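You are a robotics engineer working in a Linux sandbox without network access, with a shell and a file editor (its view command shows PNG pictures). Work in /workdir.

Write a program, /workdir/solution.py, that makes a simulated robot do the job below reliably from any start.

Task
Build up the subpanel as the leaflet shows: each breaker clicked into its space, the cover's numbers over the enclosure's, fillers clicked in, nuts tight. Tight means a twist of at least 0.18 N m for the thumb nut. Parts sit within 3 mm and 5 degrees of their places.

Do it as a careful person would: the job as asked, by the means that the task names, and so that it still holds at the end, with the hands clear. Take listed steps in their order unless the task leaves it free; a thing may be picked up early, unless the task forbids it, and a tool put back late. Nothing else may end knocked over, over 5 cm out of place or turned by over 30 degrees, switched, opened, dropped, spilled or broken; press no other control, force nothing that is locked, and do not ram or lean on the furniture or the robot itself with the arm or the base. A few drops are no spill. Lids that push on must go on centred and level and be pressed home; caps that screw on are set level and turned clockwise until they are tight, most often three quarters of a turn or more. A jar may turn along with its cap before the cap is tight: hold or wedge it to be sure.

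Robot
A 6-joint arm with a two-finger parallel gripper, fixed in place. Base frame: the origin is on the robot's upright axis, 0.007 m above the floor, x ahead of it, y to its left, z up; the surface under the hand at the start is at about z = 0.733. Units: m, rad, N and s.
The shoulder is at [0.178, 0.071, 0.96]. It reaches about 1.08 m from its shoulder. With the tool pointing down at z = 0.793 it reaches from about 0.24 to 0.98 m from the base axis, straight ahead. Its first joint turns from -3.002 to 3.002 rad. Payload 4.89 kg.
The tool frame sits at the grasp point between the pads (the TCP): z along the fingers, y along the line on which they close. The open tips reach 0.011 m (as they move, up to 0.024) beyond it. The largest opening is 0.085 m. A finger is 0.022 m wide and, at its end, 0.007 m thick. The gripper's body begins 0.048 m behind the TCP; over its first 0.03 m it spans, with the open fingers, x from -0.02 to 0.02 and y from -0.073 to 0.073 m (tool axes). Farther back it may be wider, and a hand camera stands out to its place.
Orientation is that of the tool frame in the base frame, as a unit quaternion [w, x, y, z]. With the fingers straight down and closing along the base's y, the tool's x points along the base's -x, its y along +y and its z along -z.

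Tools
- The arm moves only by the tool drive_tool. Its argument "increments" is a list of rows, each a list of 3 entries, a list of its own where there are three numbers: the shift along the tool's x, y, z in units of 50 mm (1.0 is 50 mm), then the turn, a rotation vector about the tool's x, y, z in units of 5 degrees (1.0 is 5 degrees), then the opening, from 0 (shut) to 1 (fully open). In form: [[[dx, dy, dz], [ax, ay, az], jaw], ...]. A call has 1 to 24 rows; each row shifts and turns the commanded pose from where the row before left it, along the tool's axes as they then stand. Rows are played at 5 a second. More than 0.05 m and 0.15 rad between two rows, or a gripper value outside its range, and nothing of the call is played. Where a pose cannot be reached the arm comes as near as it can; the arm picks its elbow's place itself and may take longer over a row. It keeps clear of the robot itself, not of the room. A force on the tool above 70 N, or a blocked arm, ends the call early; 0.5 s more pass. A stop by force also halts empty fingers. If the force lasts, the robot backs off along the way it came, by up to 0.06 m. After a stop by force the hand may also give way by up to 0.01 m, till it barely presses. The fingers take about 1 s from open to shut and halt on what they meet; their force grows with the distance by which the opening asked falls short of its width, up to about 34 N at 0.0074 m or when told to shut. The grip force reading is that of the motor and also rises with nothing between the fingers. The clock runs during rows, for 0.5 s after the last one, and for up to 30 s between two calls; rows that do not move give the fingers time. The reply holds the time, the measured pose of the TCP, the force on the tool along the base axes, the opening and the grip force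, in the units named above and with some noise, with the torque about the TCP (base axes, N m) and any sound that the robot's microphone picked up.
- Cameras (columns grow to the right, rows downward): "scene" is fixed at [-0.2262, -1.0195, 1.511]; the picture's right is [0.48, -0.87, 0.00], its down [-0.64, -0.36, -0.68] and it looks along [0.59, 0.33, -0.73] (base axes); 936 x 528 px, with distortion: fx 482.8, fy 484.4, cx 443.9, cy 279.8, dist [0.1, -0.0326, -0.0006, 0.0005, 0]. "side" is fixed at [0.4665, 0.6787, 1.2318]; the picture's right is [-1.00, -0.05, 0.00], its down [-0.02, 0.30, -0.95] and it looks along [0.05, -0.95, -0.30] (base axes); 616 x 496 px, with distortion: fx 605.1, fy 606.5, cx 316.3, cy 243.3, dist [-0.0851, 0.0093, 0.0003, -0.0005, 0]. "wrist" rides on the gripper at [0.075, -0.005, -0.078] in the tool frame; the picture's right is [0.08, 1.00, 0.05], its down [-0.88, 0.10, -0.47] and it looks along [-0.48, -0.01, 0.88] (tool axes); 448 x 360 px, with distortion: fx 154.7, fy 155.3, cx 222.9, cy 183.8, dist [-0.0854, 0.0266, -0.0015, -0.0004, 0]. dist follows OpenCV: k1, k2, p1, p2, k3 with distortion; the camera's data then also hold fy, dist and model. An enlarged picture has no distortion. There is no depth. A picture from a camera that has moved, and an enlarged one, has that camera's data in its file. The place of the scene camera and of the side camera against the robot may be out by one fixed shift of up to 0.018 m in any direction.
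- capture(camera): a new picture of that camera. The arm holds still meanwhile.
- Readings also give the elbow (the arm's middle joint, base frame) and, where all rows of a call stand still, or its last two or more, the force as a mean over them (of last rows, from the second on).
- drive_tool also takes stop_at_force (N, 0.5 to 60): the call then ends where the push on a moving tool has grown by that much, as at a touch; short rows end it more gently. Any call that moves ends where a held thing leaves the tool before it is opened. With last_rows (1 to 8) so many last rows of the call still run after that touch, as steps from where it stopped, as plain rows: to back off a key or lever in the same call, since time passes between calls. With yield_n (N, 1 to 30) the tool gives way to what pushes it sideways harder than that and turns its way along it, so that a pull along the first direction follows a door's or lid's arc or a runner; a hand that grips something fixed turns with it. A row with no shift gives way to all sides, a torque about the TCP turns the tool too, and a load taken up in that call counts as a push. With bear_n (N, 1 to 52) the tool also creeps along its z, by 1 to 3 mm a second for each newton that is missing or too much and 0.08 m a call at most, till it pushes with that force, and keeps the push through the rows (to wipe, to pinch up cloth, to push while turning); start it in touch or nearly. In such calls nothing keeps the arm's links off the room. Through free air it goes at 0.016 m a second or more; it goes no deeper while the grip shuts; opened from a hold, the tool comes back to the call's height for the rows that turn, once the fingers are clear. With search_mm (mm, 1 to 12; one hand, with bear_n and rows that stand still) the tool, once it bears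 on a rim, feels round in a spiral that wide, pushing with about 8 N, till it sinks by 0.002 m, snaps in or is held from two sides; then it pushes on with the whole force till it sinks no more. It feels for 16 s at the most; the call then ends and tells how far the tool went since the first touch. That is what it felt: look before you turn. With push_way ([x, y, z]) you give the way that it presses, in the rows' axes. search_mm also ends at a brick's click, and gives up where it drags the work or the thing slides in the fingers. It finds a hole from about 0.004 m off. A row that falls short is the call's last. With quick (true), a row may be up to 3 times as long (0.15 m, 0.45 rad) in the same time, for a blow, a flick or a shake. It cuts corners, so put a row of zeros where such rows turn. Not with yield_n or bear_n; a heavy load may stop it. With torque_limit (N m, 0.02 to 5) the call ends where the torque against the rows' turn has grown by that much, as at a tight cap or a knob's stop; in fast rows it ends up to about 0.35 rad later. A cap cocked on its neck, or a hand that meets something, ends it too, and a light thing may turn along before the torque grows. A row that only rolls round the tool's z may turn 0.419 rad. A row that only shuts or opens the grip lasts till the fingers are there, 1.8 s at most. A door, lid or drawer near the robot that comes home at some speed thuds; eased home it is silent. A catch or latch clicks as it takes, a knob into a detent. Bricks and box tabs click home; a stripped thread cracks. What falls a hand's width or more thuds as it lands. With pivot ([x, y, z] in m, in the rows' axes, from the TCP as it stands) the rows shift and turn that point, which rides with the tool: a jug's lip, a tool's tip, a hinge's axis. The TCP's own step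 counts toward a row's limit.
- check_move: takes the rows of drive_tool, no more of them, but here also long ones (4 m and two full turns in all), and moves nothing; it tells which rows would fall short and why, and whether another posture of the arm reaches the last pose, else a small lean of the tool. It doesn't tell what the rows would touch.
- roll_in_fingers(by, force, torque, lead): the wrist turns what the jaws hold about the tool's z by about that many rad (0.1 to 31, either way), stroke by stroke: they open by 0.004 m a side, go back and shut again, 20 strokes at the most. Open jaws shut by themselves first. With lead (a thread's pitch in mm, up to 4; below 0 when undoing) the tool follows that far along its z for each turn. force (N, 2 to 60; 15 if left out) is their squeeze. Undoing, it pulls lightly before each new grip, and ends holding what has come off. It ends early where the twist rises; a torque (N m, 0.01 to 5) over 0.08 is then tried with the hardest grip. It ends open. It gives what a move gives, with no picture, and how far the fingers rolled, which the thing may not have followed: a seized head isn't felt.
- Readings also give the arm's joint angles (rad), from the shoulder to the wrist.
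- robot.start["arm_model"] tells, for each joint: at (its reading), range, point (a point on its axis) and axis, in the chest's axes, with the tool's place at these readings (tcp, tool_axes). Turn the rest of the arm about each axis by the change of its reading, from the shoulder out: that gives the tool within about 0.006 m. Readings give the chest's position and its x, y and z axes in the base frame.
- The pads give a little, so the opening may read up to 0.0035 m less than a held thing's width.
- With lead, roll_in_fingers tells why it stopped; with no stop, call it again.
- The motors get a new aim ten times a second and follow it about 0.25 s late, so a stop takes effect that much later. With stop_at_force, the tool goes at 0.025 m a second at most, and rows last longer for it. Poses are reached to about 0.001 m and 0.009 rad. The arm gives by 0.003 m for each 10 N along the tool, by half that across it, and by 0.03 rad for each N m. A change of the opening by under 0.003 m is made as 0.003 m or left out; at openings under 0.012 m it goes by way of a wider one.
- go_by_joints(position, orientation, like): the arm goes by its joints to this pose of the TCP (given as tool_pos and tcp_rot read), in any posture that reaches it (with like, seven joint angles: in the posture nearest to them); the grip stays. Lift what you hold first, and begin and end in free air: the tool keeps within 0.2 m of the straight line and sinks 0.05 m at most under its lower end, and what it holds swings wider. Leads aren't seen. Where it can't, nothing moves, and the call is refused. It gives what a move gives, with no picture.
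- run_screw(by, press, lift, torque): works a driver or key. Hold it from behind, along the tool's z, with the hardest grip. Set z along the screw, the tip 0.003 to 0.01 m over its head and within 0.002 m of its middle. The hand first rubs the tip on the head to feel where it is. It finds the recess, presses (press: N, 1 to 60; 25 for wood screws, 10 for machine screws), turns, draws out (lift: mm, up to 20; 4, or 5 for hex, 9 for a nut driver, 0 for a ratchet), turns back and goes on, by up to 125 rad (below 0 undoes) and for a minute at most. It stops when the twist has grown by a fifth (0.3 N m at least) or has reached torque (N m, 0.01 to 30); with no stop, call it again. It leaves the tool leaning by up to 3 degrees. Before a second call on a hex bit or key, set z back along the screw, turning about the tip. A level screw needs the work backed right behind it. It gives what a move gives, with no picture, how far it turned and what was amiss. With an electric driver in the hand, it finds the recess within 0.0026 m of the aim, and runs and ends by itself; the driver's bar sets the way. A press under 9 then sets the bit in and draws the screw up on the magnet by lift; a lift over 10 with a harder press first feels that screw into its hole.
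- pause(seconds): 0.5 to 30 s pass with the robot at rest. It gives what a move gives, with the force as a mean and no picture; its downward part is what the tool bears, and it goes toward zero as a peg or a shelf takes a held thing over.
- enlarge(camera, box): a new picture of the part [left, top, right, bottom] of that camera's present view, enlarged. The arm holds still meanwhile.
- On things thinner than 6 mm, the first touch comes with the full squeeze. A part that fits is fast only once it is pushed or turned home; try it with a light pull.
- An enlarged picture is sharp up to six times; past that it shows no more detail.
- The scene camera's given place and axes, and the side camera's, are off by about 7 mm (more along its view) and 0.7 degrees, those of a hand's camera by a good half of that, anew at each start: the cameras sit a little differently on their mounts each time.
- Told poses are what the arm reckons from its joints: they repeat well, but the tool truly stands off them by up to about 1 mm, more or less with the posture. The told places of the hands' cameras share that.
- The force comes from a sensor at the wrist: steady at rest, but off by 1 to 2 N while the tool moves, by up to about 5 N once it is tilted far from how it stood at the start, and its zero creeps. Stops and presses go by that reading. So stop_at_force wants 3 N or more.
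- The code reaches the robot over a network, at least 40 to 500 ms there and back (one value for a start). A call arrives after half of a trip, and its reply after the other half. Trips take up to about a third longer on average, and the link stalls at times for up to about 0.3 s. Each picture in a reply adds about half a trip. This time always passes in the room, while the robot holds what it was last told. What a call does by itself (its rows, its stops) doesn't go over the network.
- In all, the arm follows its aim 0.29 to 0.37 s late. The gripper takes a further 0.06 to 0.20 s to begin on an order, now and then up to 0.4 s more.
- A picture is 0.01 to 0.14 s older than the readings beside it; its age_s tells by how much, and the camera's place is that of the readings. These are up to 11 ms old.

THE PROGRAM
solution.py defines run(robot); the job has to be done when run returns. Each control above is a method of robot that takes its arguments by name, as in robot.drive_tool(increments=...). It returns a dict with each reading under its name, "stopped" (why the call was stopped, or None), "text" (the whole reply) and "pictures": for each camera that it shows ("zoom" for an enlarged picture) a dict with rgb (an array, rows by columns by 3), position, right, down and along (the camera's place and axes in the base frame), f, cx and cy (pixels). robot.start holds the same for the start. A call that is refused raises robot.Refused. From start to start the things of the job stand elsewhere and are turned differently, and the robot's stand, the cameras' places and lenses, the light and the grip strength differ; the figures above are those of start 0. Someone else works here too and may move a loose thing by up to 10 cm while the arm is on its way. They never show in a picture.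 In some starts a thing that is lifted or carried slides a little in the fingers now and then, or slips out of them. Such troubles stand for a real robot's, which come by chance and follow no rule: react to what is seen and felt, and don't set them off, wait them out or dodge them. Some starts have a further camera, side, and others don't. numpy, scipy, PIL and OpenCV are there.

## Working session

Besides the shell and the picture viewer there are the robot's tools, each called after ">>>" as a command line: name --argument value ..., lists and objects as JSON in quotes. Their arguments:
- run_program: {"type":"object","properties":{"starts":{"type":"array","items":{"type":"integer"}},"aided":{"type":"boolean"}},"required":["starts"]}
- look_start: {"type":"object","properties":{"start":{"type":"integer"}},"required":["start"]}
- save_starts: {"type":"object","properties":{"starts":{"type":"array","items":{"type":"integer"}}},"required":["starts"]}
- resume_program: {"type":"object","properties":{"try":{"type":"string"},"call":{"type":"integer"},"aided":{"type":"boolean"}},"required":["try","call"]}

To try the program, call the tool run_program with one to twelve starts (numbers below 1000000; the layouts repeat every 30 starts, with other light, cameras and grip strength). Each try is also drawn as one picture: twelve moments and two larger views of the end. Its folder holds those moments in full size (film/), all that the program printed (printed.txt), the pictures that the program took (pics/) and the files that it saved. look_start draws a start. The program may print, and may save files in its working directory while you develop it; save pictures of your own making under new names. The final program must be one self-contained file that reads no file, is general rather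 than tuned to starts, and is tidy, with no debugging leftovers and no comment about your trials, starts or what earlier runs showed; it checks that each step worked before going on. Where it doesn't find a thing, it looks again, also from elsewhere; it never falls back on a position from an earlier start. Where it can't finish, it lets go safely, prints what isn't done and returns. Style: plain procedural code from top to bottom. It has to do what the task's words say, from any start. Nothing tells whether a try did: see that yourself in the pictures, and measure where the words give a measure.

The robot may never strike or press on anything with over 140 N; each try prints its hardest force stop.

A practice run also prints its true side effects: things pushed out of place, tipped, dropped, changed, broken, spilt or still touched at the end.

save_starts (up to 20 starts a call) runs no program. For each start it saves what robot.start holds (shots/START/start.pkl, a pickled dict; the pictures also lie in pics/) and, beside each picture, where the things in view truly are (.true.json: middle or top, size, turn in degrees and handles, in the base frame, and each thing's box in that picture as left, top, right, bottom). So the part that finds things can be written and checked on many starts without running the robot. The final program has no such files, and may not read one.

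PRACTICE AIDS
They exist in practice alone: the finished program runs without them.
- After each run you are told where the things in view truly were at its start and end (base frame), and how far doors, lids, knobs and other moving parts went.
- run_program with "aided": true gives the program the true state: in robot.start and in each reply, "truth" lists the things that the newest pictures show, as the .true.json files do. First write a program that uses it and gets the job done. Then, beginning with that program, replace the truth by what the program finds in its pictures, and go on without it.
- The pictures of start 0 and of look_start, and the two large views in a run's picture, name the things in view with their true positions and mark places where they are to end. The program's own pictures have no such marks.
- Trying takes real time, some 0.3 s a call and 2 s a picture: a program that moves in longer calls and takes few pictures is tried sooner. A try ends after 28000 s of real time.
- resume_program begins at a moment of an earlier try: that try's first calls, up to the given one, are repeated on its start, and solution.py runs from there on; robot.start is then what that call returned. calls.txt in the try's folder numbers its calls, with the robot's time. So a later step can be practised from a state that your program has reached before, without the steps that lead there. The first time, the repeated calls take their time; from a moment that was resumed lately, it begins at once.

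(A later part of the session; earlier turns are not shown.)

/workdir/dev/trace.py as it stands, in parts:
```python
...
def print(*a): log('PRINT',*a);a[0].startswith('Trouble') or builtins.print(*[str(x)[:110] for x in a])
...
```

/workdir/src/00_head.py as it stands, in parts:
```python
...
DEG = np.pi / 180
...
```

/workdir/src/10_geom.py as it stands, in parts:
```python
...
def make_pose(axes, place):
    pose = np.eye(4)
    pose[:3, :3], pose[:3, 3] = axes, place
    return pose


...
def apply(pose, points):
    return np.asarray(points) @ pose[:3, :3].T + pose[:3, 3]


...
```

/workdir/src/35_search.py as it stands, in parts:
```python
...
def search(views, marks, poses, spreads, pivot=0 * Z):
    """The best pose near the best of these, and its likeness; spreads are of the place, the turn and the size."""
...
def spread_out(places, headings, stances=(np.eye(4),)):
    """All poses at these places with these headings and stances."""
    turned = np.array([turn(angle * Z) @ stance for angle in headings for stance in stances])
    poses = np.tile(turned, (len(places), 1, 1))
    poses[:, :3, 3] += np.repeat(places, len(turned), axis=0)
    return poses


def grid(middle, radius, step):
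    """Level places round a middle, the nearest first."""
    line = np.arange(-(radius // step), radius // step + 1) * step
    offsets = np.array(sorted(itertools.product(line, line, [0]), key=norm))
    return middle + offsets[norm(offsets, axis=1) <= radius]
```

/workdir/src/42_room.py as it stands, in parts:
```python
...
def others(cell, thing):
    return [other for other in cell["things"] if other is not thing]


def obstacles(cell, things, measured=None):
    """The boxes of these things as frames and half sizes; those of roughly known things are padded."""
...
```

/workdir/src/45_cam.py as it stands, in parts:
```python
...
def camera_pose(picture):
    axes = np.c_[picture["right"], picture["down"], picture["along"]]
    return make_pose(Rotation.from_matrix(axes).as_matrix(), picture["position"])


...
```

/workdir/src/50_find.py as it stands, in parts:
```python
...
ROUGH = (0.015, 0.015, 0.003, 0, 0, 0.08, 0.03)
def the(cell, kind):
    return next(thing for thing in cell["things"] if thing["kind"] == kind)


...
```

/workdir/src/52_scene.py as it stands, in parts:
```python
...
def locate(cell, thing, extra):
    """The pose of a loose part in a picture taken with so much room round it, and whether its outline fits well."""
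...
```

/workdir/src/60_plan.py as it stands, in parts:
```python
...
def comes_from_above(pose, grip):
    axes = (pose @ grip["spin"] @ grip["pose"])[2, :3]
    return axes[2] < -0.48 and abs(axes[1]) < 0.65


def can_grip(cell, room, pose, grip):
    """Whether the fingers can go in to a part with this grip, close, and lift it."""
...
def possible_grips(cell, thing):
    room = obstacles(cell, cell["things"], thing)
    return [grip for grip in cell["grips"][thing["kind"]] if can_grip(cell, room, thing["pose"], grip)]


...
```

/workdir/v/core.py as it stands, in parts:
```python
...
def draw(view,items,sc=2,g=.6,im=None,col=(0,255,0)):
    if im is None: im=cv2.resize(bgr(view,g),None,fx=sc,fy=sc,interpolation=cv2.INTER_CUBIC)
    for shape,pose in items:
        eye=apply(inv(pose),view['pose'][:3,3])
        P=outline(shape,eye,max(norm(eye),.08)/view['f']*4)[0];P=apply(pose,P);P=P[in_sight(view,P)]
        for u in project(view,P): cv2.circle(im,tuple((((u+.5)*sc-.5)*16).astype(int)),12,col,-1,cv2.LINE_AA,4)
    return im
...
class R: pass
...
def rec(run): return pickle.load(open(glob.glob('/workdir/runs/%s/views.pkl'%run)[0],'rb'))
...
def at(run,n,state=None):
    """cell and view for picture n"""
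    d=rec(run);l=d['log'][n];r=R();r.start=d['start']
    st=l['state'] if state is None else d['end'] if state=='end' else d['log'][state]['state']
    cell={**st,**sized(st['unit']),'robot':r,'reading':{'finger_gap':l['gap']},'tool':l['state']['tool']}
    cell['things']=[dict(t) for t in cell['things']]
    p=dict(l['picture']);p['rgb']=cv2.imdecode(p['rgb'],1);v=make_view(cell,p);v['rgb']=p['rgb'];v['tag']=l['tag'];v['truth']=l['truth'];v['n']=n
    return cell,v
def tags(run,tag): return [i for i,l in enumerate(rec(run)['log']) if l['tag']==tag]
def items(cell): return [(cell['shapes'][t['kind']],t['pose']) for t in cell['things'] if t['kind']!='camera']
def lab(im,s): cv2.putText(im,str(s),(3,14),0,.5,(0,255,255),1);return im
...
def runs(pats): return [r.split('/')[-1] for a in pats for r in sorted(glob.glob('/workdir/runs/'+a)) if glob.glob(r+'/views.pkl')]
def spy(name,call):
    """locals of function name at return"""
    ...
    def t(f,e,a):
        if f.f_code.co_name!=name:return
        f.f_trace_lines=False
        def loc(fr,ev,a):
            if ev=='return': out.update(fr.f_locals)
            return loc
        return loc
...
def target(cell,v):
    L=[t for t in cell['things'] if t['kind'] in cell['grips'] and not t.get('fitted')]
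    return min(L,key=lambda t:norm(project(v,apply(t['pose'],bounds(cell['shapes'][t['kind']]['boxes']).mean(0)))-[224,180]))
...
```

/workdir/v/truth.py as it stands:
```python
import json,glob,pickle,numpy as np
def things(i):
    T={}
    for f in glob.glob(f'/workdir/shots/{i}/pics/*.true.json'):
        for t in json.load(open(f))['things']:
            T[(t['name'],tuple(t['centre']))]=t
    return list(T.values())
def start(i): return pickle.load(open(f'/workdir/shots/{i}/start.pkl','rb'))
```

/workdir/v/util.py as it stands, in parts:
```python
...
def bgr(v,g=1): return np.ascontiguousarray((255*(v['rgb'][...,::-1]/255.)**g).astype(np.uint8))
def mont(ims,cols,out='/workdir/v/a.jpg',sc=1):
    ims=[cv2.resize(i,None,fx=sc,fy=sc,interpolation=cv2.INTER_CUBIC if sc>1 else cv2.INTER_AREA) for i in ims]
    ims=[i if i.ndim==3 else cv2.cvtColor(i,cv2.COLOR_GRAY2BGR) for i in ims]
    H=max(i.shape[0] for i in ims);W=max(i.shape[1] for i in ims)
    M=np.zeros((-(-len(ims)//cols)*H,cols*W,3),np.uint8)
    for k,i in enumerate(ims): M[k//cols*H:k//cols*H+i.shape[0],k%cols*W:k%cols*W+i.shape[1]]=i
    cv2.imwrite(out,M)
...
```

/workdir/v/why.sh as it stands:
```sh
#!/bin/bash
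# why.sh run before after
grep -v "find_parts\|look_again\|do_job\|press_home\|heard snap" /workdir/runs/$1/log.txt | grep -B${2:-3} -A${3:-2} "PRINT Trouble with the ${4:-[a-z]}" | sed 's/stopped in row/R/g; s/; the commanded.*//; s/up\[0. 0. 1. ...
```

```bash
cd /workdir && sed -i 's/^PAL=.*/PAL=np.array([[60,90,130],[0,0,0],[200,200,200],[55,55,55],[90,90,90],[0,0,0],[0,0,255],[255,80,0],[0,255,255],[0,255,0]])/' v/core.py; awk '$1>1560 && $1<2040' runs/018_start10/log.txt | tr -s ' ' | cut -c1-130; v/why.sh 018_start10 22 1 g
```

```text
 1692 tighten v112 c800 turned 40.3 twist 0.37
 1699 measure_panel v113 c805 cover sh 0.90 [914.1 -64.5 796.9] h75.4 up[0. 0. 1.]
 1699 do_job v113 c805 nut left 3 ==========
 1703 locate v114 c807 nut 0.018 sh 0.78 sc 0.94 [0.3 0.8 0. ] [ 0. 0. -2.8]
 1716 close_on v114 c813 nut [614.2 -50.4 736.7] h-123.3 up[0. 0. 1.] w24 z[ 0. 0. -1.] gap 24.0
 1721 measure_held v115 c816 sh 0.95 [ 0.3 0.2 -0.1] [0. 0. 0.] tilted 0.94 [-0.1 1.3 0. ]
 1721 measure_panel v116 c817 enclosure sh 0.85 [915.3 -66.2 736.7] h75.5 up[0. 0. 1.]
 1730 touch_down v116 c821 6.3 [ 0.1 -0.3 0.7]
 1949 tighten v116 c889 turned 40.3 twist 0.45
 1957 measure_panel v117 c894 cover sh 0.97 [913.8 -65.4 796.9] h75.1 up[0. 0. 1.]
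 1957 do_job v117 c894 nut left 2 ==========
 1970 close_on v117 c899 cover [913.8 -65.4 796.9] h75.1 up[0. 0. 1.] w6 z[ 0.1 0. -1. ] gap 6.0
 1978 slide v117 c904 [868.8 -65.4 796.9] h85.1 up[0. 0. 1.]
 1981 measure_panel v118 c906 cover sh 0.96 [869.2 -64.1 796.9] h85.1 up[0. 0. 1.]
 1985 locate v119 c908 nut 0.018 sh 0.74 sc 0.94 [2. 0.4 0. ] [ 0. 0. -47.5]
 1988 locate v120 c910 nut 0.018 sh 0.77 sc 0.94 [ 0. -0. 0.] [ 0. 0. 45.7]
 1991 locate v121 c912 nut 0.018 sh 0.75 sc 0.94 [0.1 0.1 0. ] [ 0. 0. -45.4]
 2006 close_on v121 c918 nut [ 643. -232.9 736.7] h-165.9 up[0. 0. 1.] w24 z[ 0. 0. -1.] gap 23.6
 2011 measure_held v122 c921 sh 0.97 [ 0.1 -0.4 -0.4] [ 0. 0. -0.] tilted 0.97 [ 0. 1.6 -0. ]
 2011 measure_panel v123 c922 enclosure sh 0.58 [869.5 -65.8 736.7] h86.1 up[0. 0. 1.]
 2020 touch_down v123 c927 13.9 [-0.1 0.7 1.1]
 2025 touch_down v123 c930 13.8 [0. 0.3 0.5]
 2030 touch_down v123 c933 14.0 [-0.1 0.7 0.6]
 2035 touch_down v123 c936 13.9 [-0.4 0.7 0.6]
 152 put_down v25 c64 [792. 430.8 760.8] h-60.0 up[1. 0. 0.]
 155 locate v26 c66 green 0.018 sh 0.77 sc 0.81 [ 0. 0.8 -0.3] [0.1 0. 0. ]
 167 close_on v26 c71 green [792.8 431. 760.8] h-59.9 up[1. 0. 0.] w70 z[-0.7 0. -0.7] gap 70.0
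 178 touch_down v26 c75 0.5 [ 0.2 0.9 -0.8]
 183 put_down v26 c78 [775.2 461.7 736.7] h-60.0 
 185 locate v27 c80 green 0.018 sh 0.95 sc 0.73 [ 1.5 -0.4 0. ] [ 0. 0. -0.3]
 194 close_on v27 c84 green [775.5 460.2 736.7] h-60.3 w39 z[ 0. 0. -1.] gap 38.8
 204 held v28 c88 sh 0.91 [ 0.3 -0. 0.4] [0. 0. 0.1] tilted 0.90 [-0.2 -0.3 0.2]
 204 panel v29 c89 enclosure sh 0.95 [912.4 -74.5 736.7] h75.9 
 218 touch_down v29 c95 9.4 [-0.1 0.2 0.9]
 224 touch_down v29 c99 9.4 [0. 0.5 1.2]
 231 touch_down v29 c103 9.6 [-1. -0.3 0.8]
 238 touch_down v29 c107 9.4 [ 0. -0.2 1.1]
 243 touch_down v29 c110 9.3 [-0.5 0. 1.1]
 251 touch_down v29 c115 9.5 [-0.4 0.5 0.5]
 258 touch_down v29 c119 9.4 [ 0.1 -0.1 0.8]
 264 touch_down v29 c123 9.6 [-0.4 -0.1 1. ]
 270 touch_down v29 c126 9.6 [0.1 0. 1.1]
 276 touch_down v29 c130 9.3 [-0.1 0.6 1.1]
 283 touch_down v29 c134 9.5 [-0.4 -0.1 -0.7]
 288 touch_down v29 c137 9.4 [0.2 0.3 1. ]
 294 touch_down v29 c141 9.3 [-1. 0. 1.1]
 296 !! green: it would not go into its seat
 312 touch_down v29 c147 8.8 [ 0.1 0.2 -1.5]
```

```bash
cd /workdir && export OMP_NUM_THREADS=1; cat v/td.py; python3 v/td.py '018*'; cat v/util.py; cat v/mh.py
```

```text
import sys,glob
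for a in sys.argv[1:]:
  for f in sorted(glob.glob('/workdir/runs/%s/log.txt'%a)):
    o=[];on=0
    for l in open(f):
        w=l.split()
        if len(w)<5: continue
        if w[1]=='close_on': k=w[4][0];on=0
        if w[1]=='measure_held': o.append(k);on=1
        if w[1]=='PRINT': on=0;o.append('!')
        if w[1]=='touch_down' and on: o[-1]+=','*(len(o[-1])>1)+'%.0f'%float(w[4])
        if w[1]=='press_home' and w[4]=='False': o[-1]+='X'
        if w[1]=='tighten' and w[4]!='?': o[-1]+='(%.0f %s)'%(float(w[5]),w[7][1:])
    print(f.split('/')[-2][9:],*o)
10 g9,9,10,9,9,10,9,10,10,9,10,9,9 ! g1 r1 r1 b1 y-0 y0 b0 r-0 b0 c1 f2 f5,2 n6(40 .37) n6(40 .45) n14,14,14,14,14,13,14,14,14,10(0 .00) ! ! ! ! !
11 g2 r0 r0 b-0 y0 y1 b1 r-9 ! ! ! ! !
12 ! ! g1 r2 r2 b2 y1 y2 b1 r1 ! ! b1 c1 f1 f3 n6(32 .41) n6(32 .42) n13,13,6(32 .41) n6(32 .34) !
13 ! ! ! ! !
14 ! g1 r2 r1 b1 y2 y1 b1 r1 b1 c2 f1 f1 n13,13,7(42 .37) n7(42 .36) n16,16,8(42 .35) n7(42 .35) !
15 ! g0 ! ! r-0 r-1 b-0 y0 y-1 b1 r1 b-0 c0 f1 f4,1 ! ! ! ! !
16 g0 r0 r0 b1 y12,1 y0 b-0 r1 b1 c1 f1 f1 n5(34 .39) n12,5(34 .38) n12,14,14,14,5(34 .38) n12,5(34 .37) !
17 g4 r1 r5 ! ! ! b1 y1 y5 ! b1 ! ! r1 b1 c1 f-0 ! f5,6,4,5,-0 n5(39 .38) n5(34 .35) n14,14,13,14,5(34 .38) n5(34 .37) !
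18 g1 r12,4 r2 b1 y0 ! ! y13,14,2 b12,12,0 ! ! ! ! !
19 g1 r2 r1 b2 y1 y1 b14,14,2 ! r1 b5 c1 f2 f1 n6(44 .37) n12,13,13,6(43 .34) n12,13,13,14,7(43 .37) n13,13,12,14,14,7(43 .35) !
8 g1 r0 r1 ! ! ! ! !
9 ! ! ! ! !
import numpy as np,cv2,pickle
from scipy.spatial.transform import Rotation as Rot
def bgr(v,g=1): return np.ascontiguousarray((255*(v['rgb'][...,::-1]/255.)**g).astype(np.uint8))
def mont(ims,cols,out='/workdir/v/a.jpg',sc=1):
    ims=[cv2.resize(i,None,fx=sc,fy=sc,interpolation=cv2.INTER_CUBIC if sc>1 else cv2.INTER_AREA) for i in ims]
    ims=[i if i.ndim==3 else cv2.cvtColor(i,cv2.COLOR_GRAY2BGR) for i in ims]
    H=max(i.shape[0] for i in ims);W=max(i.shape[1] for i in ims)
    M=np.zeros((-(-len(ims)//cols)*H,cols*W,3),np.uint8)
    for k,i in enumerate(ims): M[k//cols*H:k//cols*H+i.shape[0],k%cols*W:k%cols*W+i.shape[1]]=i
    cv2.imwrite(out,M)
def mkview(v,x=np.zeros(6)):
    C=np.c_[v['right'],v['down'],v['along']]
    return dict(rgb=v['rgb'],at=v['position']+C@x[:3],axes=C@Rot.from_rotvec(x[3:6]).as_matrix(),f=v['f'],c=np.array([v['cx'],v['cy']])-.5)
def pr(v,P):
    q=(P-v['at'])@v['axes'];return v['f']*q[...,:2]/q[...,2:]+v['c']
def rect(v,o,ex,ey,xr,yr,ppm,s=1,g=.6,grid=10):
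    """plane picture, nominal mm"""
    X,Y=np.meshgrid(np.arange(xr[0],xr[1],1/ppm),np.arange(yr[1],yr[0],-1/ppm))
    u=pr(v,o+(X[...,None]*ex+Y[...,None]*ey)*s/1000).astype(np.float32)
    im=cv2.remap(bgr(v,g),u[...,0],u[...,1],cv2.INTER_CUBIC)
    for x in range(-(-xr[0]//grid)*grid,xr[1],grid):
        cv2.putText(im,str(x),(int((x-xr[0])*ppm)-8,10),0,.35,(0,255,255),1)
        for y in range(-(-yr[0]//grid)*grid,yr[1],grid):
            cv2.drawMarker(im,(int(round((x-xr[0])*ppm)),int(round((yr[1]-y)*ppm))),(0,255,0),0,4,1)
    for y in range(-(-yr[0]//grid)*grid,yr[1],grid): cv2.putText(im,str(y),(0,int((yr[1]-y)*ppm)+4),0,.35,(0,255,255),1)
    return im
from core import *
ims=[]
for run in runs(sys.argv[2:]):
    T=tags(run,'bring_over_seat')
    for n in T:
        if n-1 in T or rec(run)['log'][n]['state']['held']['kind'] not in sys.argv[1]: continue
        cell,v=at(run,n);cell['held']=dict(cell['held']);l=spy('measure_held',lambda:measure_held(cell,v))
        print(run[9:],n,'%.2f %.2f'%(l['straight'][1],l['tilted'][1]),l['numbers'][:3]*1e3,l['tilted'][0][3:]/DEG)
        ims.append(draw(v,[(l['shape'],v['tool']@cell['held']['in hand'])],1,.8))
mont(ims[:12],4,sc=.7)
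```

```bash
cd /workdir && f(){ awk -v a=$2 -v b=$3 '$1>=a && $1<=b' runs/018_start$1/log.txt | grep -v "find_parts\|look_again\|do_job\|press_home\|heard snap" | sed 's/up\[0. 0. 1.\]//; s/PRINT Trouble with the/!!/; s/measure_//' | tr -s ' ' | cut -c1-115; }; declare -f f > v/f.sh; f 8 350 400; f 8 495 580; f 8 830 922; echo; f 14 100 123; echo;  f 17 300 750
```

```text
 363 close_on v41 c194 blue [642.4 16.2 748.4] h-126.5 up[1. 0. 0.] w74 z[-1. 0. -0.] gap 74.5
 371 touch_down v41 c198 0.6 [ 0. 0.3 -0.1]
 374 put_down v41 c201 [649.7 20.2 748.4] h-120.0 up[1. 0. 0.]
 375 locate v42 c203 blue 0.018 sh 0.83 sc 0.89 [0. 0.6 0.9] [0.1 0. 0. ]
 380 locate v43 c205 blue 0.018 sh 0.90 sc 0.89 [-0. -0.5 -0.4] [ -0. 0.1 -180. ]
 384 locate v44 c207 blue 0.018 sh 0.81 sc 0.88 [ 0. -0.4 0.6] [0.1 0. 0. ]
 398 close_on v44 c212 blue [650.8 20.8 748.4] h60.1 up[-1. -0. 0.] w67 z[ 0.7 -0.7 0. ] gap 75.6
 398 !! blue: the fingers missed it
 496 panel v72 c274 enclosure sh 0.84 [827.9 80.9 735.9] h-72.8 
 520 locate v73 c277 blue 0.018 sh 0.91 sc 0.89 [ 0. -3.4 3.3] [ -0. -4.5 -179.9]
 525 locate v74 c279 blue 0.018 sh 0.81 sc 0.88 [ 0. -0.7 0.5] [0.1 0. 0. ]
 529 locate v75 c281 blue 0.018 sh 0.90 sc 0.89 [ 0. -0.7 -0.2] [ -0. 0.1 -180. ]
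 544 close_on v75 c287 blue [649.7 16.5 748.4] h-120.6 up[1. 0. 0.] w74 z[-1. 0. -0.] gap 74.9
 553 touch_down v75 c291 0.3 [ 0.2 -0.1 0. ]
 556 put_down v75 c294 [642.5 33.8 748.4] h-150.0 up[1. 0. 0.]
 558 locate v76 c296 blue 0.018 sh 0.78 sc 0.88 [ 0. -0.2 0.4] [0.1 0. 0. ]
 562 locate v77 c298 blue 0.018 sh 0.91 sc 0.89 [ 0. -0.4 -0.6] [ -0. 0.1 -180. ]
 566 locate v78 c300 blue 0.018 sh 0.79 sc 0.88 [ 0. -0.4 0.4] [0.1 0. 0. ]
 579 close_on v78 c305 blue [642.6 34. 748.4] h30.1 up[-1. -0. 0.] w67 z[ 0.7 -0.7 0. ] gap 75.6
 579 !! blue: the fingers missed it
 850 panel v139 c470 enclosure sh 0.85 [828.3 80.1 735.9] h-72.8 
 872 locate v140 c473 blue 0.018 sh 0.92 sc 0.89 [ 0. -3.7 3.1] [ -0. -6.5 -179.9]
 877 locate v141 c475 blue 0.018 sh 0.81 sc 0.88 [ 0. -0.2 -0.1] [0.1 0. 0. ]
 881 locate v142 c477 blue 0.018 sh 0.90 sc 0.89 [ 0. -0.4 0.1] [ -0. 0.1 -180. ]
 896 close_on v142 c483 blue [648. 33.5 748.4] h-150.3 up[1. 0. 0.] w74 z[-1. 0. -0.] gap 74.9
 903 touch_down v142 c487 0.5 [-0.3 0.5 0.2]
 907 put_down v142 c490 [654.5 37. 748.4] h-150.0 up[1. 0. 0.]
 908 locate v143 c492 blue 0.018 sh 0.84 sc 0.88 [0. 0. 0.5] [-0.4 0. -0. ]
 912 locate v144 c494 blue 0.018 sh 0.91 sc 0.89 [ 0. -0.1 -0.1] [ 0. -0. -180.]
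 917 locate v145 c496 blue 0.018 sh 0.85 sc 0.89 [ 0. -0.3 0.5] [0.1 0. 0. ]
 922 !! blue: the hand did not arrive (None)

 100 locate v23 c48 green 0.018 sh 0.71 sc 0.86 [ 0. -0.1 0.9] [-1.8 0. -0. ]
 104 locate v24 c50 green 0.018 sh 0.94 sc 0.84 [ 0. -0.6 -0.8] [ -0. 0. -180.]
 108 locate v25 c52 green 0.018 sh 0.74 sc 0.86 [ 0. -0.2 1.1] [0.1 0. 0. ]
 123 close_on v25 c58 green [825.7 292. 772.8] h9.9 up[-1. -0. 0.] w66 z[ 0.9 -0.5 0. ] gap 74.7
 123 !! green: the fingers missed it

 309 touch_down v38 c166 5.0 [-0.3 0.2 0.4]
 329 panel v39 c180 enclosure sh 0.94 [820.3 -87.5 742.3] h-80.8 
 336 locate v40 c183 blue 0.018 sh 0.97 sc 0.78 [ 0. -0.2 1.6] [ -0. -7.5 -179.8]
 348 close_on v40 c188 blue [633.7 90.8 753.6] h-56.5 up[-1. -0. 0.] w61 z[0.7 0.7 0. ] gap 68.7
 348 !! blue: the fingers missed it
 401 find_fallen v56 c225 blue 0.90 [-209.8 -158.4 16.7] h23.3 up[-1. 0.1 -0.1]
 417 close_on v56 c231 blue [630.3 94.1 759. ] h-57.4 up[-1. 0.1 -0.1] w61 z[0.7 0.7 0. ] gap 70.5
 417 !! blue: the fingers missed it
 476 find_fallen v72 c268 blue 0.90 [-212.8 -160.8 13.1] h25.8 up[-1. 0.1 -0. ]
 511 panel v84 c292 enclosure sh 0.85 [820.6 -86.9 742.3] h-80.8 
 527 locate v85 c294 blue 0.018 sh 0.85 sc 0.89 [ 0. -1.3 -0.7] [-1.1 0. -0. ]
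 539 close_on v85 c300 blue [790.1 165.4 753.6] h-192.0 up[1. 0. 0.] w67 z[-1. 0. -0.] gap 67.6
 548 touch_down v85 c304 -0.2 [0. 0.3 0.2]
 552 put_down v85 c307 [809.7 182.1 753.6] h-240.0 up[1. 0. 0.]
 553 locate v86 c309 blue 0.018 sh 0.86 sc 0.89 [ 0. 0.1 -0.9] [0.1 0. 0. ]
 566 close_on v86 c316 blue [809.1 182.8 753.6] h-239.9 up[1. 0. 0.] w67 z[-1. 0. -0.] gap 67.6
 574 touch_down v86 c320 0.1 [ 0.1 0.6 -0.5]
 578 put_down v86 c323 [812.4 177.1 753.6] h-240.0 up[1. 0. 0.]
 579 locate v87 c325 blue 0.018 sh 0.84 sc 0.89 [ 0. -0.4 -0.1] [0. 0. 0.]
 586 locate v88 c327 blue 0.018 sh 0.95 sc 0.86 [ 0. -0.4 -0.8] [ -0. 0.6 -180. ]
 592 locate v89 c329 blue 0.018 sh 0.86 sc 0.89 [ 0. -0.3 0.8] [0.4 0. 0. ]
 608 close_on v89 c334 blue [812.6 177.4 753.6] h-60.0 up[-1. -0. 0.] w67 z[ 1. 0. -0.] gap 67.6
 616 touch_down v89 c338 0.1 [ 0.5 -0.1 -0.2]
 620 put_down v89 c341 [829.7 175.3 753.6] h-90.0 up[-1. 0. 0.]
 621 locate v90 c343 blue 0.018 sh 0.96 sc 0.86 [ 0. -0.7 -0.1] [ -0. -0.2 -180. ]
 627 locate v91 c345 blue 0.018 sh 0.86 sc 0.89 [ 0. -0.5 0.4] [0.1 0. 0. ]
 634 locate v92 c347 blue 0.018 sh 0.92 sc 0.86 [ 0. -0.3 -0.3] [ -0. 0.3 -180. ]
 650 close_on v92 c352 blue [829.3 175.3 753.6] h-270.0 up[1. 0. 0.] w67 z[-1. 0. -0.] gap 67.6
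 658 touch_down v92 c356 0.7 [0.3 0.5 0. ]
 661 put_down v92 c359 [829.2 168.7 753.6] h90.0 up[1. 0. 0.]
 662 locate v93 c361 blue 0.018 sh 0.78 sc 0.89 [0. 0.1 0.2] [0.1 0. 0. ]
 669 locate v94 c363 blue 0.018 sh 0.94 sc 0.86 [ 0. -0.5 -0.4] [ -0. 0.5 -180. ]
 675 locate v95 c365 blue 0.018 sh 0.80 sc 0.89 [ 0. -0.1 0.5] [0.4 0. 0. ]
 692 close_on v95 c371 blue [828.8 168.5 753.6] h-89.9 up[-1. -0. 0.] w67 z[ 1. 0. -0.] gap 67.6
 704 touch_down v95 c375 0.1 [ 0.2 0.4 -0.2]
 708 put_down v95 c378 [812.6 110.5 753.6] h-240.0 up[-1. 0. 0.]
 710 locate v96 c380 blue 0.018 sh 0.96 sc 0.82 [ 0. -0.3 -0.4] [ 0. -0.4 180. ]
 716 locate v97 c382 blue 0.018 sh 0.91 sc 0.88 [ 0. -0.2 1.2] [0.4 0. 0. ]
 728 close_on v97 c388 blue [812.2 111.2 753.6] h-59.9 up[1. 0. 0.] w67 z[-0.7 0. -0.7] gap 67.6
 740 touch_down v97 c392 -0.0 [1. 4.6 1.5]
 744 put_down v97 c395 [795.1 140.7 742.3] h-210.0 
 744 !! blue: it would not stay upright
```

```bash
cd /workdir/v && export OMP_NUM_THREADS=1; cat > pm.py <<'E'
from core import *
import time
run=sys.argv[1]
for n in map(int,sys.argv[2:]):
    cell,v=at(run,n);t=target(cell,v)
    import core
    core.look=lambda c,p:v
    t['pose'],ok=locate(cell,t,.018)
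    g=possible_grips(cell,t);print(n,t['kind'],t['pose'][:3,3],len(g),sorted({('w%.0f'%(x['width']*1e3),tuple(x['pose'][:3,2].round(1).tolist())) for x in g if comes_from_above(np.eye(4),x)}))
    room=obstacles(cell,others(cell,t))
    print(' no self',sorted({('w%.0f'%(x['width']*1e3),tuple(x['pose'][:3,2].round(1).tolist())) for x in cell['grips'][t['kind']] if can_grip(cell,room,t['pose'],x) and any(b[2,2]>t['pose'][2,2]+.01 and comes_from_above(b,x) for b in cell['stances'][t['kind']])}))
print([s[2,:3].round(2) for s in cell['stances'][t['kind']]])
E
python3 pm.py 018_start17 85 86 89; python3 pm.py 018_start8 41 42
```

```text
85 blue [0.79 0.17 0.75] 32 []
 no self []
86 blue [0.81 0.18 0.75] 28 [('w67', (-0.9, 0.0, -0.5))]
 no self [('w67', (-0.9, 0.0, -0.5))]
89 blue [0.81 0.18 0.75] 30 [('w67', (0.9, 0.0, -0.5))]
 no self [('w67', (0.9, 0.0, -0.5))]
[array([0., 0., 1.]), array([1., 0., 0.]), array([0., 1., 0.]), array([ 0., -1.,  0.]), array([-1.,  0.,  0.]), array([ 0.  ,  0.75, -0.66]), array([ 0.  , -0.75, -0.66]), array([ 0.  , -0.31, -0.95])]
41 blue [0.64 0.02 0.75] 37 [('w74', (-0.9, 0.0, -0.5))]
 no self [('w74', (-0.9, 0.0, -0.5))]
42 blue [0.65 0.02 0.75] 42 [('w74', (0.9, 0.0, -0.5))]
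 no self [('w74', (0.9, 0.0, -0.5))]
[array([0., 0., 1.]), array([1., 0., 0.]), array([0., 1., 0.]), array([ 0., -1.,  0.]), array([-1.,  0.,  0.]), array([ 0.  ,  0.75, -0.66]), array([ 0.  , -0.75, -0.66]), array([ 0.  , -0.31, -0.95])]
```

```bash
cd /workdir/v && export OMP_NUM_THREADS=1; cat > tg.py <<'E'
from core import *
import core
ims=[]
for a in sys.argv[1:]:
  run,ns=a.split(':')
  for n in map(int,ns.split(',')):
    cell,v=at(run,n);t=target(cell,v)
    core.look=lambda c,p:v
    l=spy('right_way_round',lambda:locate(cell,t,.018));p=l['ret'][0]
    ims.append(lab(draw(v,[(cell['shapes'][t['kind']],p)],1,.8),'%d %s up%.0f'%(n,l['scores'],p[2,0])))
mont(ims,4,sc=.7)
E
python3 tg.py 018_start8:41,42,43,44 018_start14:23,24,25 018_start17:40
```

```text
(no output)
```

View /workdir/v/a.jpg

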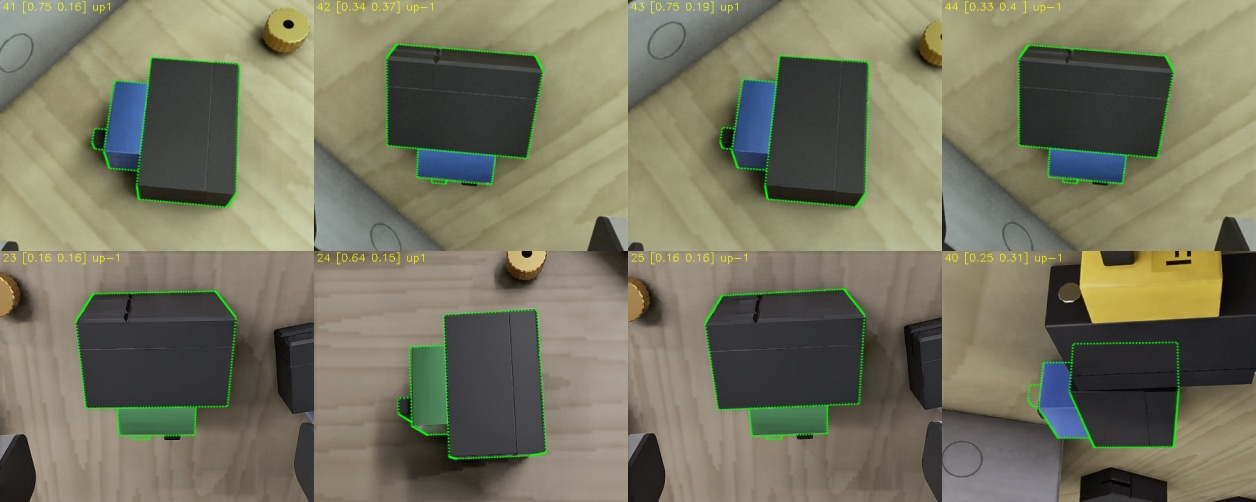

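```bash
cd /workdir/v && export OMP_NUM_THREADS=1; cat >> core.py <<'E'
def fallen_sets(run):
    T=tags(run,'fallen');G=[[n for _,n in g] for _,g in itertools.groupby(enumerate(T),lambda e:e[1]-e[0])]
    return [g[i:i+16] for g in G for i in range(0,len(g),16)]
E
cat > fv.py <<'E'
from core import *
ims=[]
for a in sys.argv[1:]:
  run,ns=a.split(':')
  for n in map(int,ns.split(',')):
    cell,v=at('018_start'+run if '_' not in run else run,n);ims.append(lab(bgr(v,.7),'%s:%d'%(run,n)))
mont(ims,4,sc=.75)
E
python3 fv.py 11:68,70,75,77 9:33,35,36,39 13:32,34,41,43 18:115,117,118,121
```

```text
(no output)
```

View /workdir/v/a.jpg

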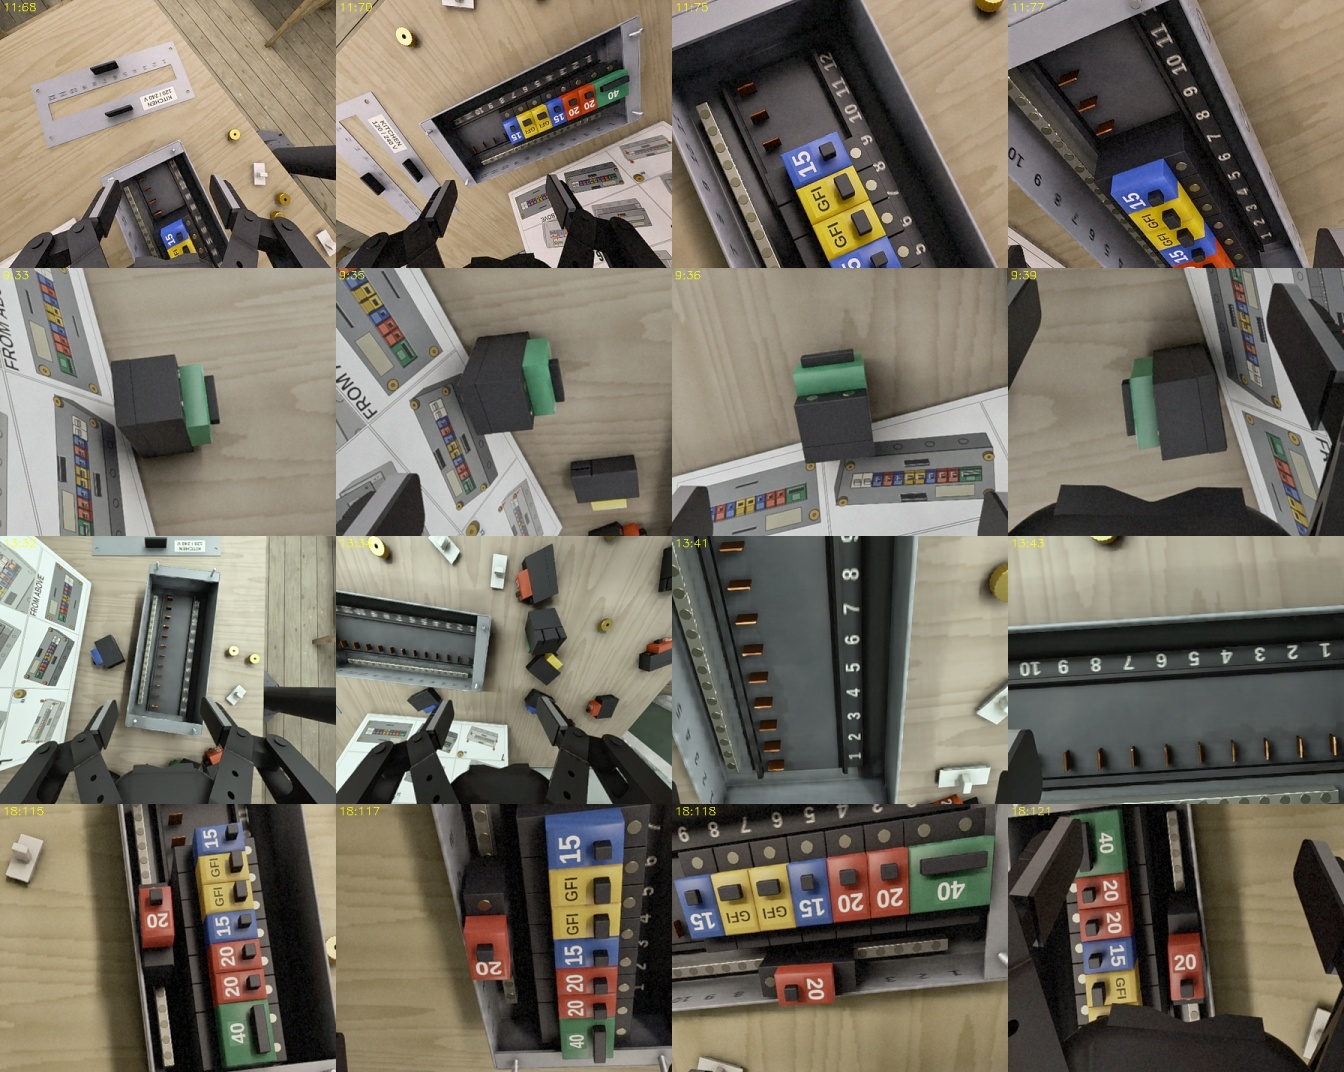

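```bash
cd /workdir && . v/f.sh; f 11 700 735; grep -A7 close_on runs/018_start11/moves.txt | awk '$2>700 && $2<730' | cut -c1-130; echo; f 17 1250 1275; f 17 1400 1430;  f 17 1850 1870; echo; f 19 830 864; awk '$2>850 && $2<866' runs/018_start19/moves.txt | cut -c1-140;awk '$2>915 && $2<923' runs/018_start8/moves.txt | cut -c1-140; echo; f 12 0 240;  f 12 1150 1168
```

```text
 700 put_down v63 c381 [603.4 222.4 743.7] h60.0 
 703 locate v64 c383 red 0.018 sh 0.92 sc 0.67 [-0.5 0.5 0. ] [ 0. 0. -0.]
 711 close_on v64 c387 red [602.7 222.2 743.7] h60.0 w41 z[ 0. 0. -1.] gap 40.7
 712 call 389 heard None stopped stopped in row 4: the held thing left the tool; the commanded pose is now the meas
 720 held v65 c392 sh 0.54 [-2.1 -0. -0.1] [ 0. 0. -0.1] tilted 0.53 [ 0. -1.6 -0.1]
 720 panel v66 c393 enclosure sh 1.00 [ 742.7 -289.2 743.7] h-95.0 
 732 touch_down v66 c398 -8.8 [-0.5 0. 1.4]
 732 !! red: it slipped out of the fingers
385 708 close_on [602.8 222.4 816.1] F [-0.5 -0.1  1.8] T [ 0. -7. -1.] gap 57.2  
386 709 settle [602.8 222.4 816.1] F [-0.5 -0.4  1.6] T [ 4. -6. -2.] gap 57.2  
387 711 set_gap [602.7 222.4 816.3] F [-0.8 -0.7  1.7] T [ 5. -8. -3.] gap 40.7  
388 712 pick_up [603.2 222.5 845.8] F [-0.8 -0.1 -0.7] T [  0. -10.  -4.] gap 40.7  
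389 714 travel [626.1 193.3 920.1] F [-0.7 -0.1  0.9] T [ 0. -9. -1.] gap 7.7 stopped in row 4: the held thing left th 
390 719 travel [ 746.1 -304.6  920.2] F [-0.6 -0.1  1.4] T [ 1. -7. -4.] gap 0.0  
391 720 travel [ 737.1 -353.9  919.6] F [0.1 0.1 1.4] T [-3.  2. -1.] gap 0.0  
394 722 set_in [ 737.1 -358.8  919.6] F [-0.2  0.   1. ] T [-2.  0. -3.] gap 0.0  

 1257 panel v146 c681 enclosure sh 0.94 [820.7 -87.7 742.3] h-80.8 
 1262 locate v147 c683 red 0.018 sh 0.88 sc 0.82 [ 0. -3.2 0.4] [ -0. -1.9 -180. ]
 1274 close_on v147 c690 red [807.1 327.2 753.6] h-8.1 up[-1. -0. 0.] w61 z[0.7 0.7 0. ] gap 72.5
 1274 !! red: the fingers missed it
 1400 panel v175 c765 enclosure sh 0.96 [820.5 -87.5 742.3] h-80.8 
 1418 locate v176 c768 red 0.018 sh 0.88 sc 0.80 [0. 4.2 1.2] [ 0. 0.3 180. ]
 1430 close_on v176 c774 red [825. 348.8 753.6] h-238.1 up[1. 0. 0.] w67 z[-0.9 0. -0.5] gap 0.0
 1430 !! red: the fingers missed it
 1850 held v226 c1007 sh 0.69 [-0. 0. 0.3] [0. 0. 0.1] tilted 0.75 [ 0.1 -3.9 -0.2]
 1850 panel v227 c1008 cover sh 0.93 [821.6 -86.9 800.3] h-80.7 
 1859 touch_down v227 c1013 -0.5 [ 0.4 0.8 -1.8]
 1867 panel v228 c1019 cover sh 0.83 [821.2 -88.2 800.3] h-80.5 
 1870 locate v229 c1021 filler 0.018 sh 0.57 sc 0.93 [0.4 0.8 0. ] [ 0. 0. 178.4]
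 1870 locate v230 c1022 filler 0.1 sh 1.00 sc 0.93 [0.2 0.4 0. ] [0. 0. 0.2]
 1870 locate v231 c1023 filler 0.018 sh 0.56 sc 0.93 [-0.4 -0.2 0. ] [ 0. 0. -0.1]
 1870 !! filler: it is not where it was seen before

 832 locate v62 c421 red 0.018 sh 0.88 sc 0.80 [ 0. -0.2 -1.1] [ -0. 0.1 -180. ]
 846 close_on v62 c427 red [641.9 506.1 747.6] h-210.0 up[1. 0. 0.] w67 z[-0.9 0. -0.5] gap 68.0
 857 touch_down v62 c431 0.1 [2.8 0.5 1.9]
 861 put_down v62 c434 [671.5 488.9 736.2] h-210.0 
 864 !! red: the hand did not arrive (None)
429 851 travel [663.2 492.7 796.3] F [ 3.7  0.4 -0.4] T [ -3.  34. -28.] gap 68.0  
430 853 touch_down [663.6 492.6 786. ] F [3.5 0.  0.3] T [  4.  40. -24.] gap 68.0  
431 857 touch_down [663.3 492.7 766.3] F [2.8 0.5 1.9] T [  7.  31. -22.] gap 67.7 stopped in row 17: the force on the tool 
432 858 set_gap [663.3 492.7 766.3] F [2.5 0.2 0.9] T [  3.  35. -19.] gap 83.5  
433 860 let_go [653.4 498.5 772.8] F [ 3.2 -0.1  0.2] T [  0.  30. -23.] gap 83.5  
434 861 let_go [653.5 498.4 772.7] F [3.1 0.  0.3] T [  1.  32. -22.] gap 83.5  
435 864 travel [705.8 468.5 840.7] F [ 0.  -0.1 -0.1] T [1. 2. 1.] gap 68.0  
436 865 set_gap [706.4 469.  840.9] F [ 0.3 -0.1  0.3] T [2. 4. 1.] gap 84.2  
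495 917 travel [677.2  50.4 856.6] F [0.1 0.5 0.2] T [-7.  1.  0.] gap 85.1  
497 922 travel [625.6 155.3 856.1] F [1.1 1.8 1.8] T [  5.  17. -21.] gap 85.1  
498 922 set_gap [625.6 155.1 856. ] F [1.2 1.9 1.8] T [  4.  16. -21.] gap 85.1  

 8 find_large v2 c6 enclosure 0.65
 40 find_large v13 c28 cover 0.79
 40 find_large v13 c28 leaflet 0.83
 71 calibrate v21 c44 0.37 [ 4.2 -0.9 -12.3] unit 1.0000 table 0.7400 [ 409.2 -116.9 739.6] h76.9 
 71 !! survey: the camera could not be calibrated on the enclosure
 91 find_large v24 c54 enclosure 0.65
 123 find_large v35 c76 cover 0.77
 123 find_large v35 c76 leaflet 0.82
 155 calibrate v43 c92 0.38 [ -2.4 -1.6 -14.5] unit 1.0000 table 0.7400 [ 404.3 -175.4 741.2] h76.7 up[0. 0. 1.1]
 155 !! survey: the camera could not be calibrated on the enclosure
 177 find_large v46 c102 enclosure 0.85
 210 find_large v57 c124 cover 0.81
 210 find_large v57 c124 leaflet 0.85
 239 calibrate v65 c140 0.93 [-2.1 0.3 3.4] unit 1.0830 table 0.7485 [ 683. -236.3 748.5] h-99.3 
 1167 close_on v115 c557 blue [710. 246.9 761.6] h3.2 up[-1. -0. 0.] w70 z[ 0.7 -0.7 0. ] gap 71.3
 1167 call 558 heard None stopped stopped in row 3: the held thing left the tool; the commanded pose is now the mea
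 1168 !! blue: it slipped out of the fingers
```

```bash
cd /workdir/v && export OMP_NUM_THREADS=1
python3 tg.py 018_start17:147,176,229 018_start10:153; cp a.jpg b.jpg; python3 fv.py 12:0,1,2,46; python3 -c "
import cv2,numpy as np
a=cv2.imread('a.jpg');b=cv2.imread('b.jpg');cv2.imwrite('a.jpg',np.vstack([cv2.resize(b,a.shape[1::-1]),a]))"
```

```text
Traceback (most recent call last):
  File "/workdir/v/tg.py", line 10, in <module>
    ims.append(lab(draw(v,[(cell['shapes'][t['kind']],p)],1,.8),'%d %s up%.0f'%(n,l['scores'],p[2,0])))
                                                                                  ~^^^^^^^^^^
KeyError: 'scores'
```

View /workdir/v/a.jpg

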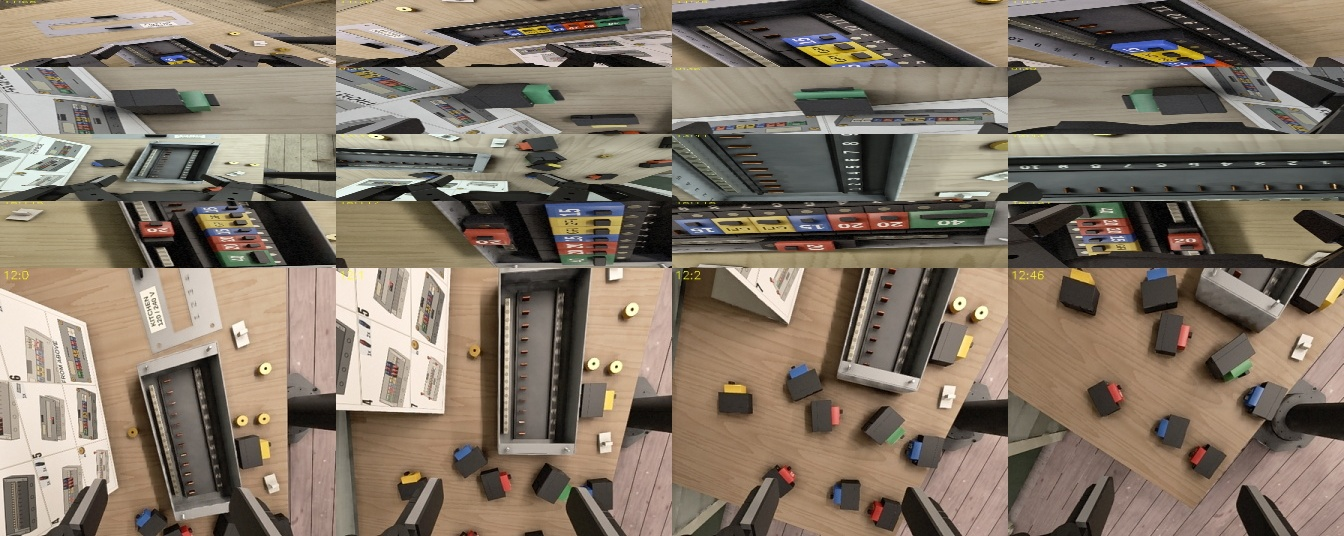

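```bash
cd /workdir/v && export OMP_NUM_THREADS=1; sed -i "s/l\['scores'\]/l.get('scores')/" tg.py; python3 tg.py 018_start17:147,176,229 018_start10:153; cat > fl.py <<'E'
from core import *
for run in runs(sys.argv[1:]):
    d=rec(run);E=the(d['log'][[i for i,l in enumerate(d['log']) if l['tag']=='read_leaflet'][0]]['state'],'enclosure')['pose']
    V=[at(run,n,3) for n in range(3)];cell=V[0][0];views=[v for _,v in V]
    scene = camera_pose(cell["robot"].start["pictures"]["scene"]);middle = apply(scene, (cell["table"] - scene[2, 3]) / scene[2, 2] * Z)
    o=[]
    for size in (.93,1,1.08):
        poses = spread_out(grid(middle, 0.6, 0.03), np.arange(0, 360, 12) * DEG, [make_pose(size*np.eye(3),0)])
        p,s=search(views,cell['marks']['enclosure'],poses,ROUGH);o.append('%.2f %3.0f %.2f|'%(s,norm((p-E)[:2,3])*1e3,norm(p[:3,0])))
    print(run[9:],*o,'%.2f'%(d['end']['unit']*1e3),'%.2f'%norm((middle-E[:3,3])[:2]))
E
python3 fl.py '017*' '018*'
```

```text
0 0.84   5 1.03| 0.85   5 1.03| 0.84   1 1.04| 1.04 0.11
1 0.88   5 1.01| 0.88   5 1.04| 0.88   5 1.03| 1.02 0.13
2 0.88   5 1.02| 0.88   6 1.02| 0.88   6 1.03| 1.01 0.07
5 0.87   7 0.96| 0.87   5 0.96| 0.68  65 1.25| 0.95 0.15
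6 0.69 300 0.83| 0.81   4 1.04| 0.82   6 1.04| 1.04 0.04
7 0.59 578 1.01| 0.77   3 1.06| 0.77   4 1.07| 1.04 0.07
10 0.85   8 0.98| 0.85   8 0.98| 0.85   9 0.96| 0.97 0.26
11 0.88   5 1.02| 0.89   6 1.02| 0.89   5 1.02| 1.02 0.17
12 0.66 301 1.04| 0.65 299 1.03| 0.83   9 1.10| 1.08 0.12
13 0.89   6 0.98| 0.89   9 0.99| 0.64 304 1.17| 0.97 0.16
14 0.90   2 1.03| 0.90   3 1.03| 0.90   3 1.04| 1.02 0.12
15 0.91   7 1.04| 0.91  12 1.04| 0.91  12 1.06| 1.05 0.09
16 0.88   6 1.00| 0.89   6 1.01| 0.89   5 1.02| 1.01 0.08
17 0.91   8 0.95| 0.91   7 0.96| 0.65 296 1.20| 0.94 0.07
18 0.88   1 0.93| 0.88   0 0.94| 0.66 336 1.22| 0.93 0.06
19 0.89   4 0.94| 0.89   4 0.94| 0.66  37 1.13| 0.94 0.13
8 0.91   4 1.04| 0.91   6 1.03| 0.91   5 1.04| 1.03 0.16
9 0.90   3 0.97| 0.90   2 0.97| 0.63 142 1.06| 0.96 0.03
```

View /workdir/v/a.jpg

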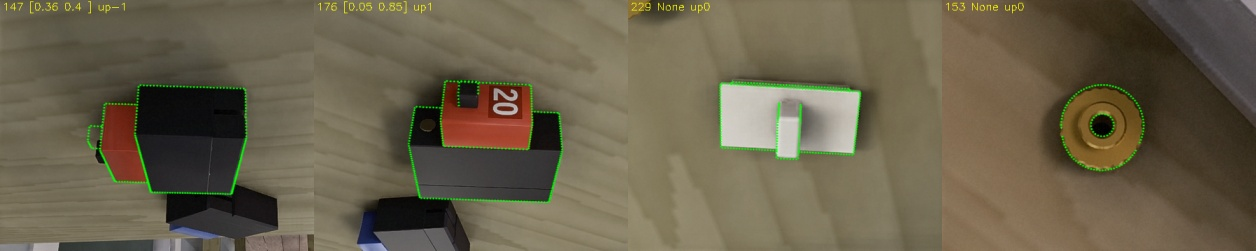

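```bash
cd /workdir && for r in runs/01[678]_*; do awk -v r=${r:5} '$2=="close_on"{k=$5; t=$1} /held thing left/{print r,k,$1-t,$9,$10}' $r/log.txt; done; python3 - <<'E'
import sys;sys.path.insert(0,'/workdir/v')
import truth,collections
c=collections.Counter()
for s in range(30):
    T=truth.things(s);u=[t for t in T if 'encl' in t['name']][0]['size'][0]/.36
    for t in T: c[(''.join(x for x in t['name'] if not x.isdigit()),round((t['foot_top_z'][1]-t['foot_top_z'][0])/u*1000/2)*2)]+=1
print(sorted(c.items()))
print([t for t in T if 'nut' in t['name']][0])
E
grep -n "left the tool" -B2 runs/01[78]_start{0,5,12,11}/moves.txt 2>/dev/null | cut -c6-110 | tr -s ' ' | sed 's/moves.txt//; s/F \[.*//'
```

```text
017_start0 red 2 row 4:
017_start0 red 3 did not
017_start0 blue 1 row 10:
017_start0 blue 4 did not
017_start0 red 1 row 12:
017_start0 red 5 did not
017_start0 blue 1 row 5:
017_start0 blue 3 did not
017_start1 nut 75 row 9:
017_start5 red 1 row 4:
017_start5 red 3 did not
018_start11 red 1 row 4:
018_start12 blue 0 row 3:
018_start12 blue 1 row 9:
018_start12 blue 4 did not
018_start17 nut 179 row 1:
018_start17 nut 181 row 1:
[(('blue breaker', 24), 61), (('blue breaker', 26), 27), (('blue breaker', 72), 1), (('blue breaker', 74), 1), (('filler plate', 20), 60), (('green breaker', 50), 28), (('green breaker', 74), 2), (('red breaker', 24), 63), (('red breaker', 26), 25), (('red breaker', 72), 1), (('red breaker', 74), 1), (('subpanel cover', 24), 30), (('subpanel enclosure', 78), 30), (('thumb nut', 14), 90), (('yellow breaker', 24), 40), (('yellow breaker', 26), 17), (('yellow breaker', 72), 1), (('yellow breaker', 74), 2)]
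{'name': 'thumb nut', 'centre': [0.595, -0.407, 0.739], 'size': [0.024, 0.024, 0.013], 'yaw': 18.0, 'tilt': 0, 'foot_top_z': [0.733, 0.746], 'box': [446, 272, 458, 283]}
```

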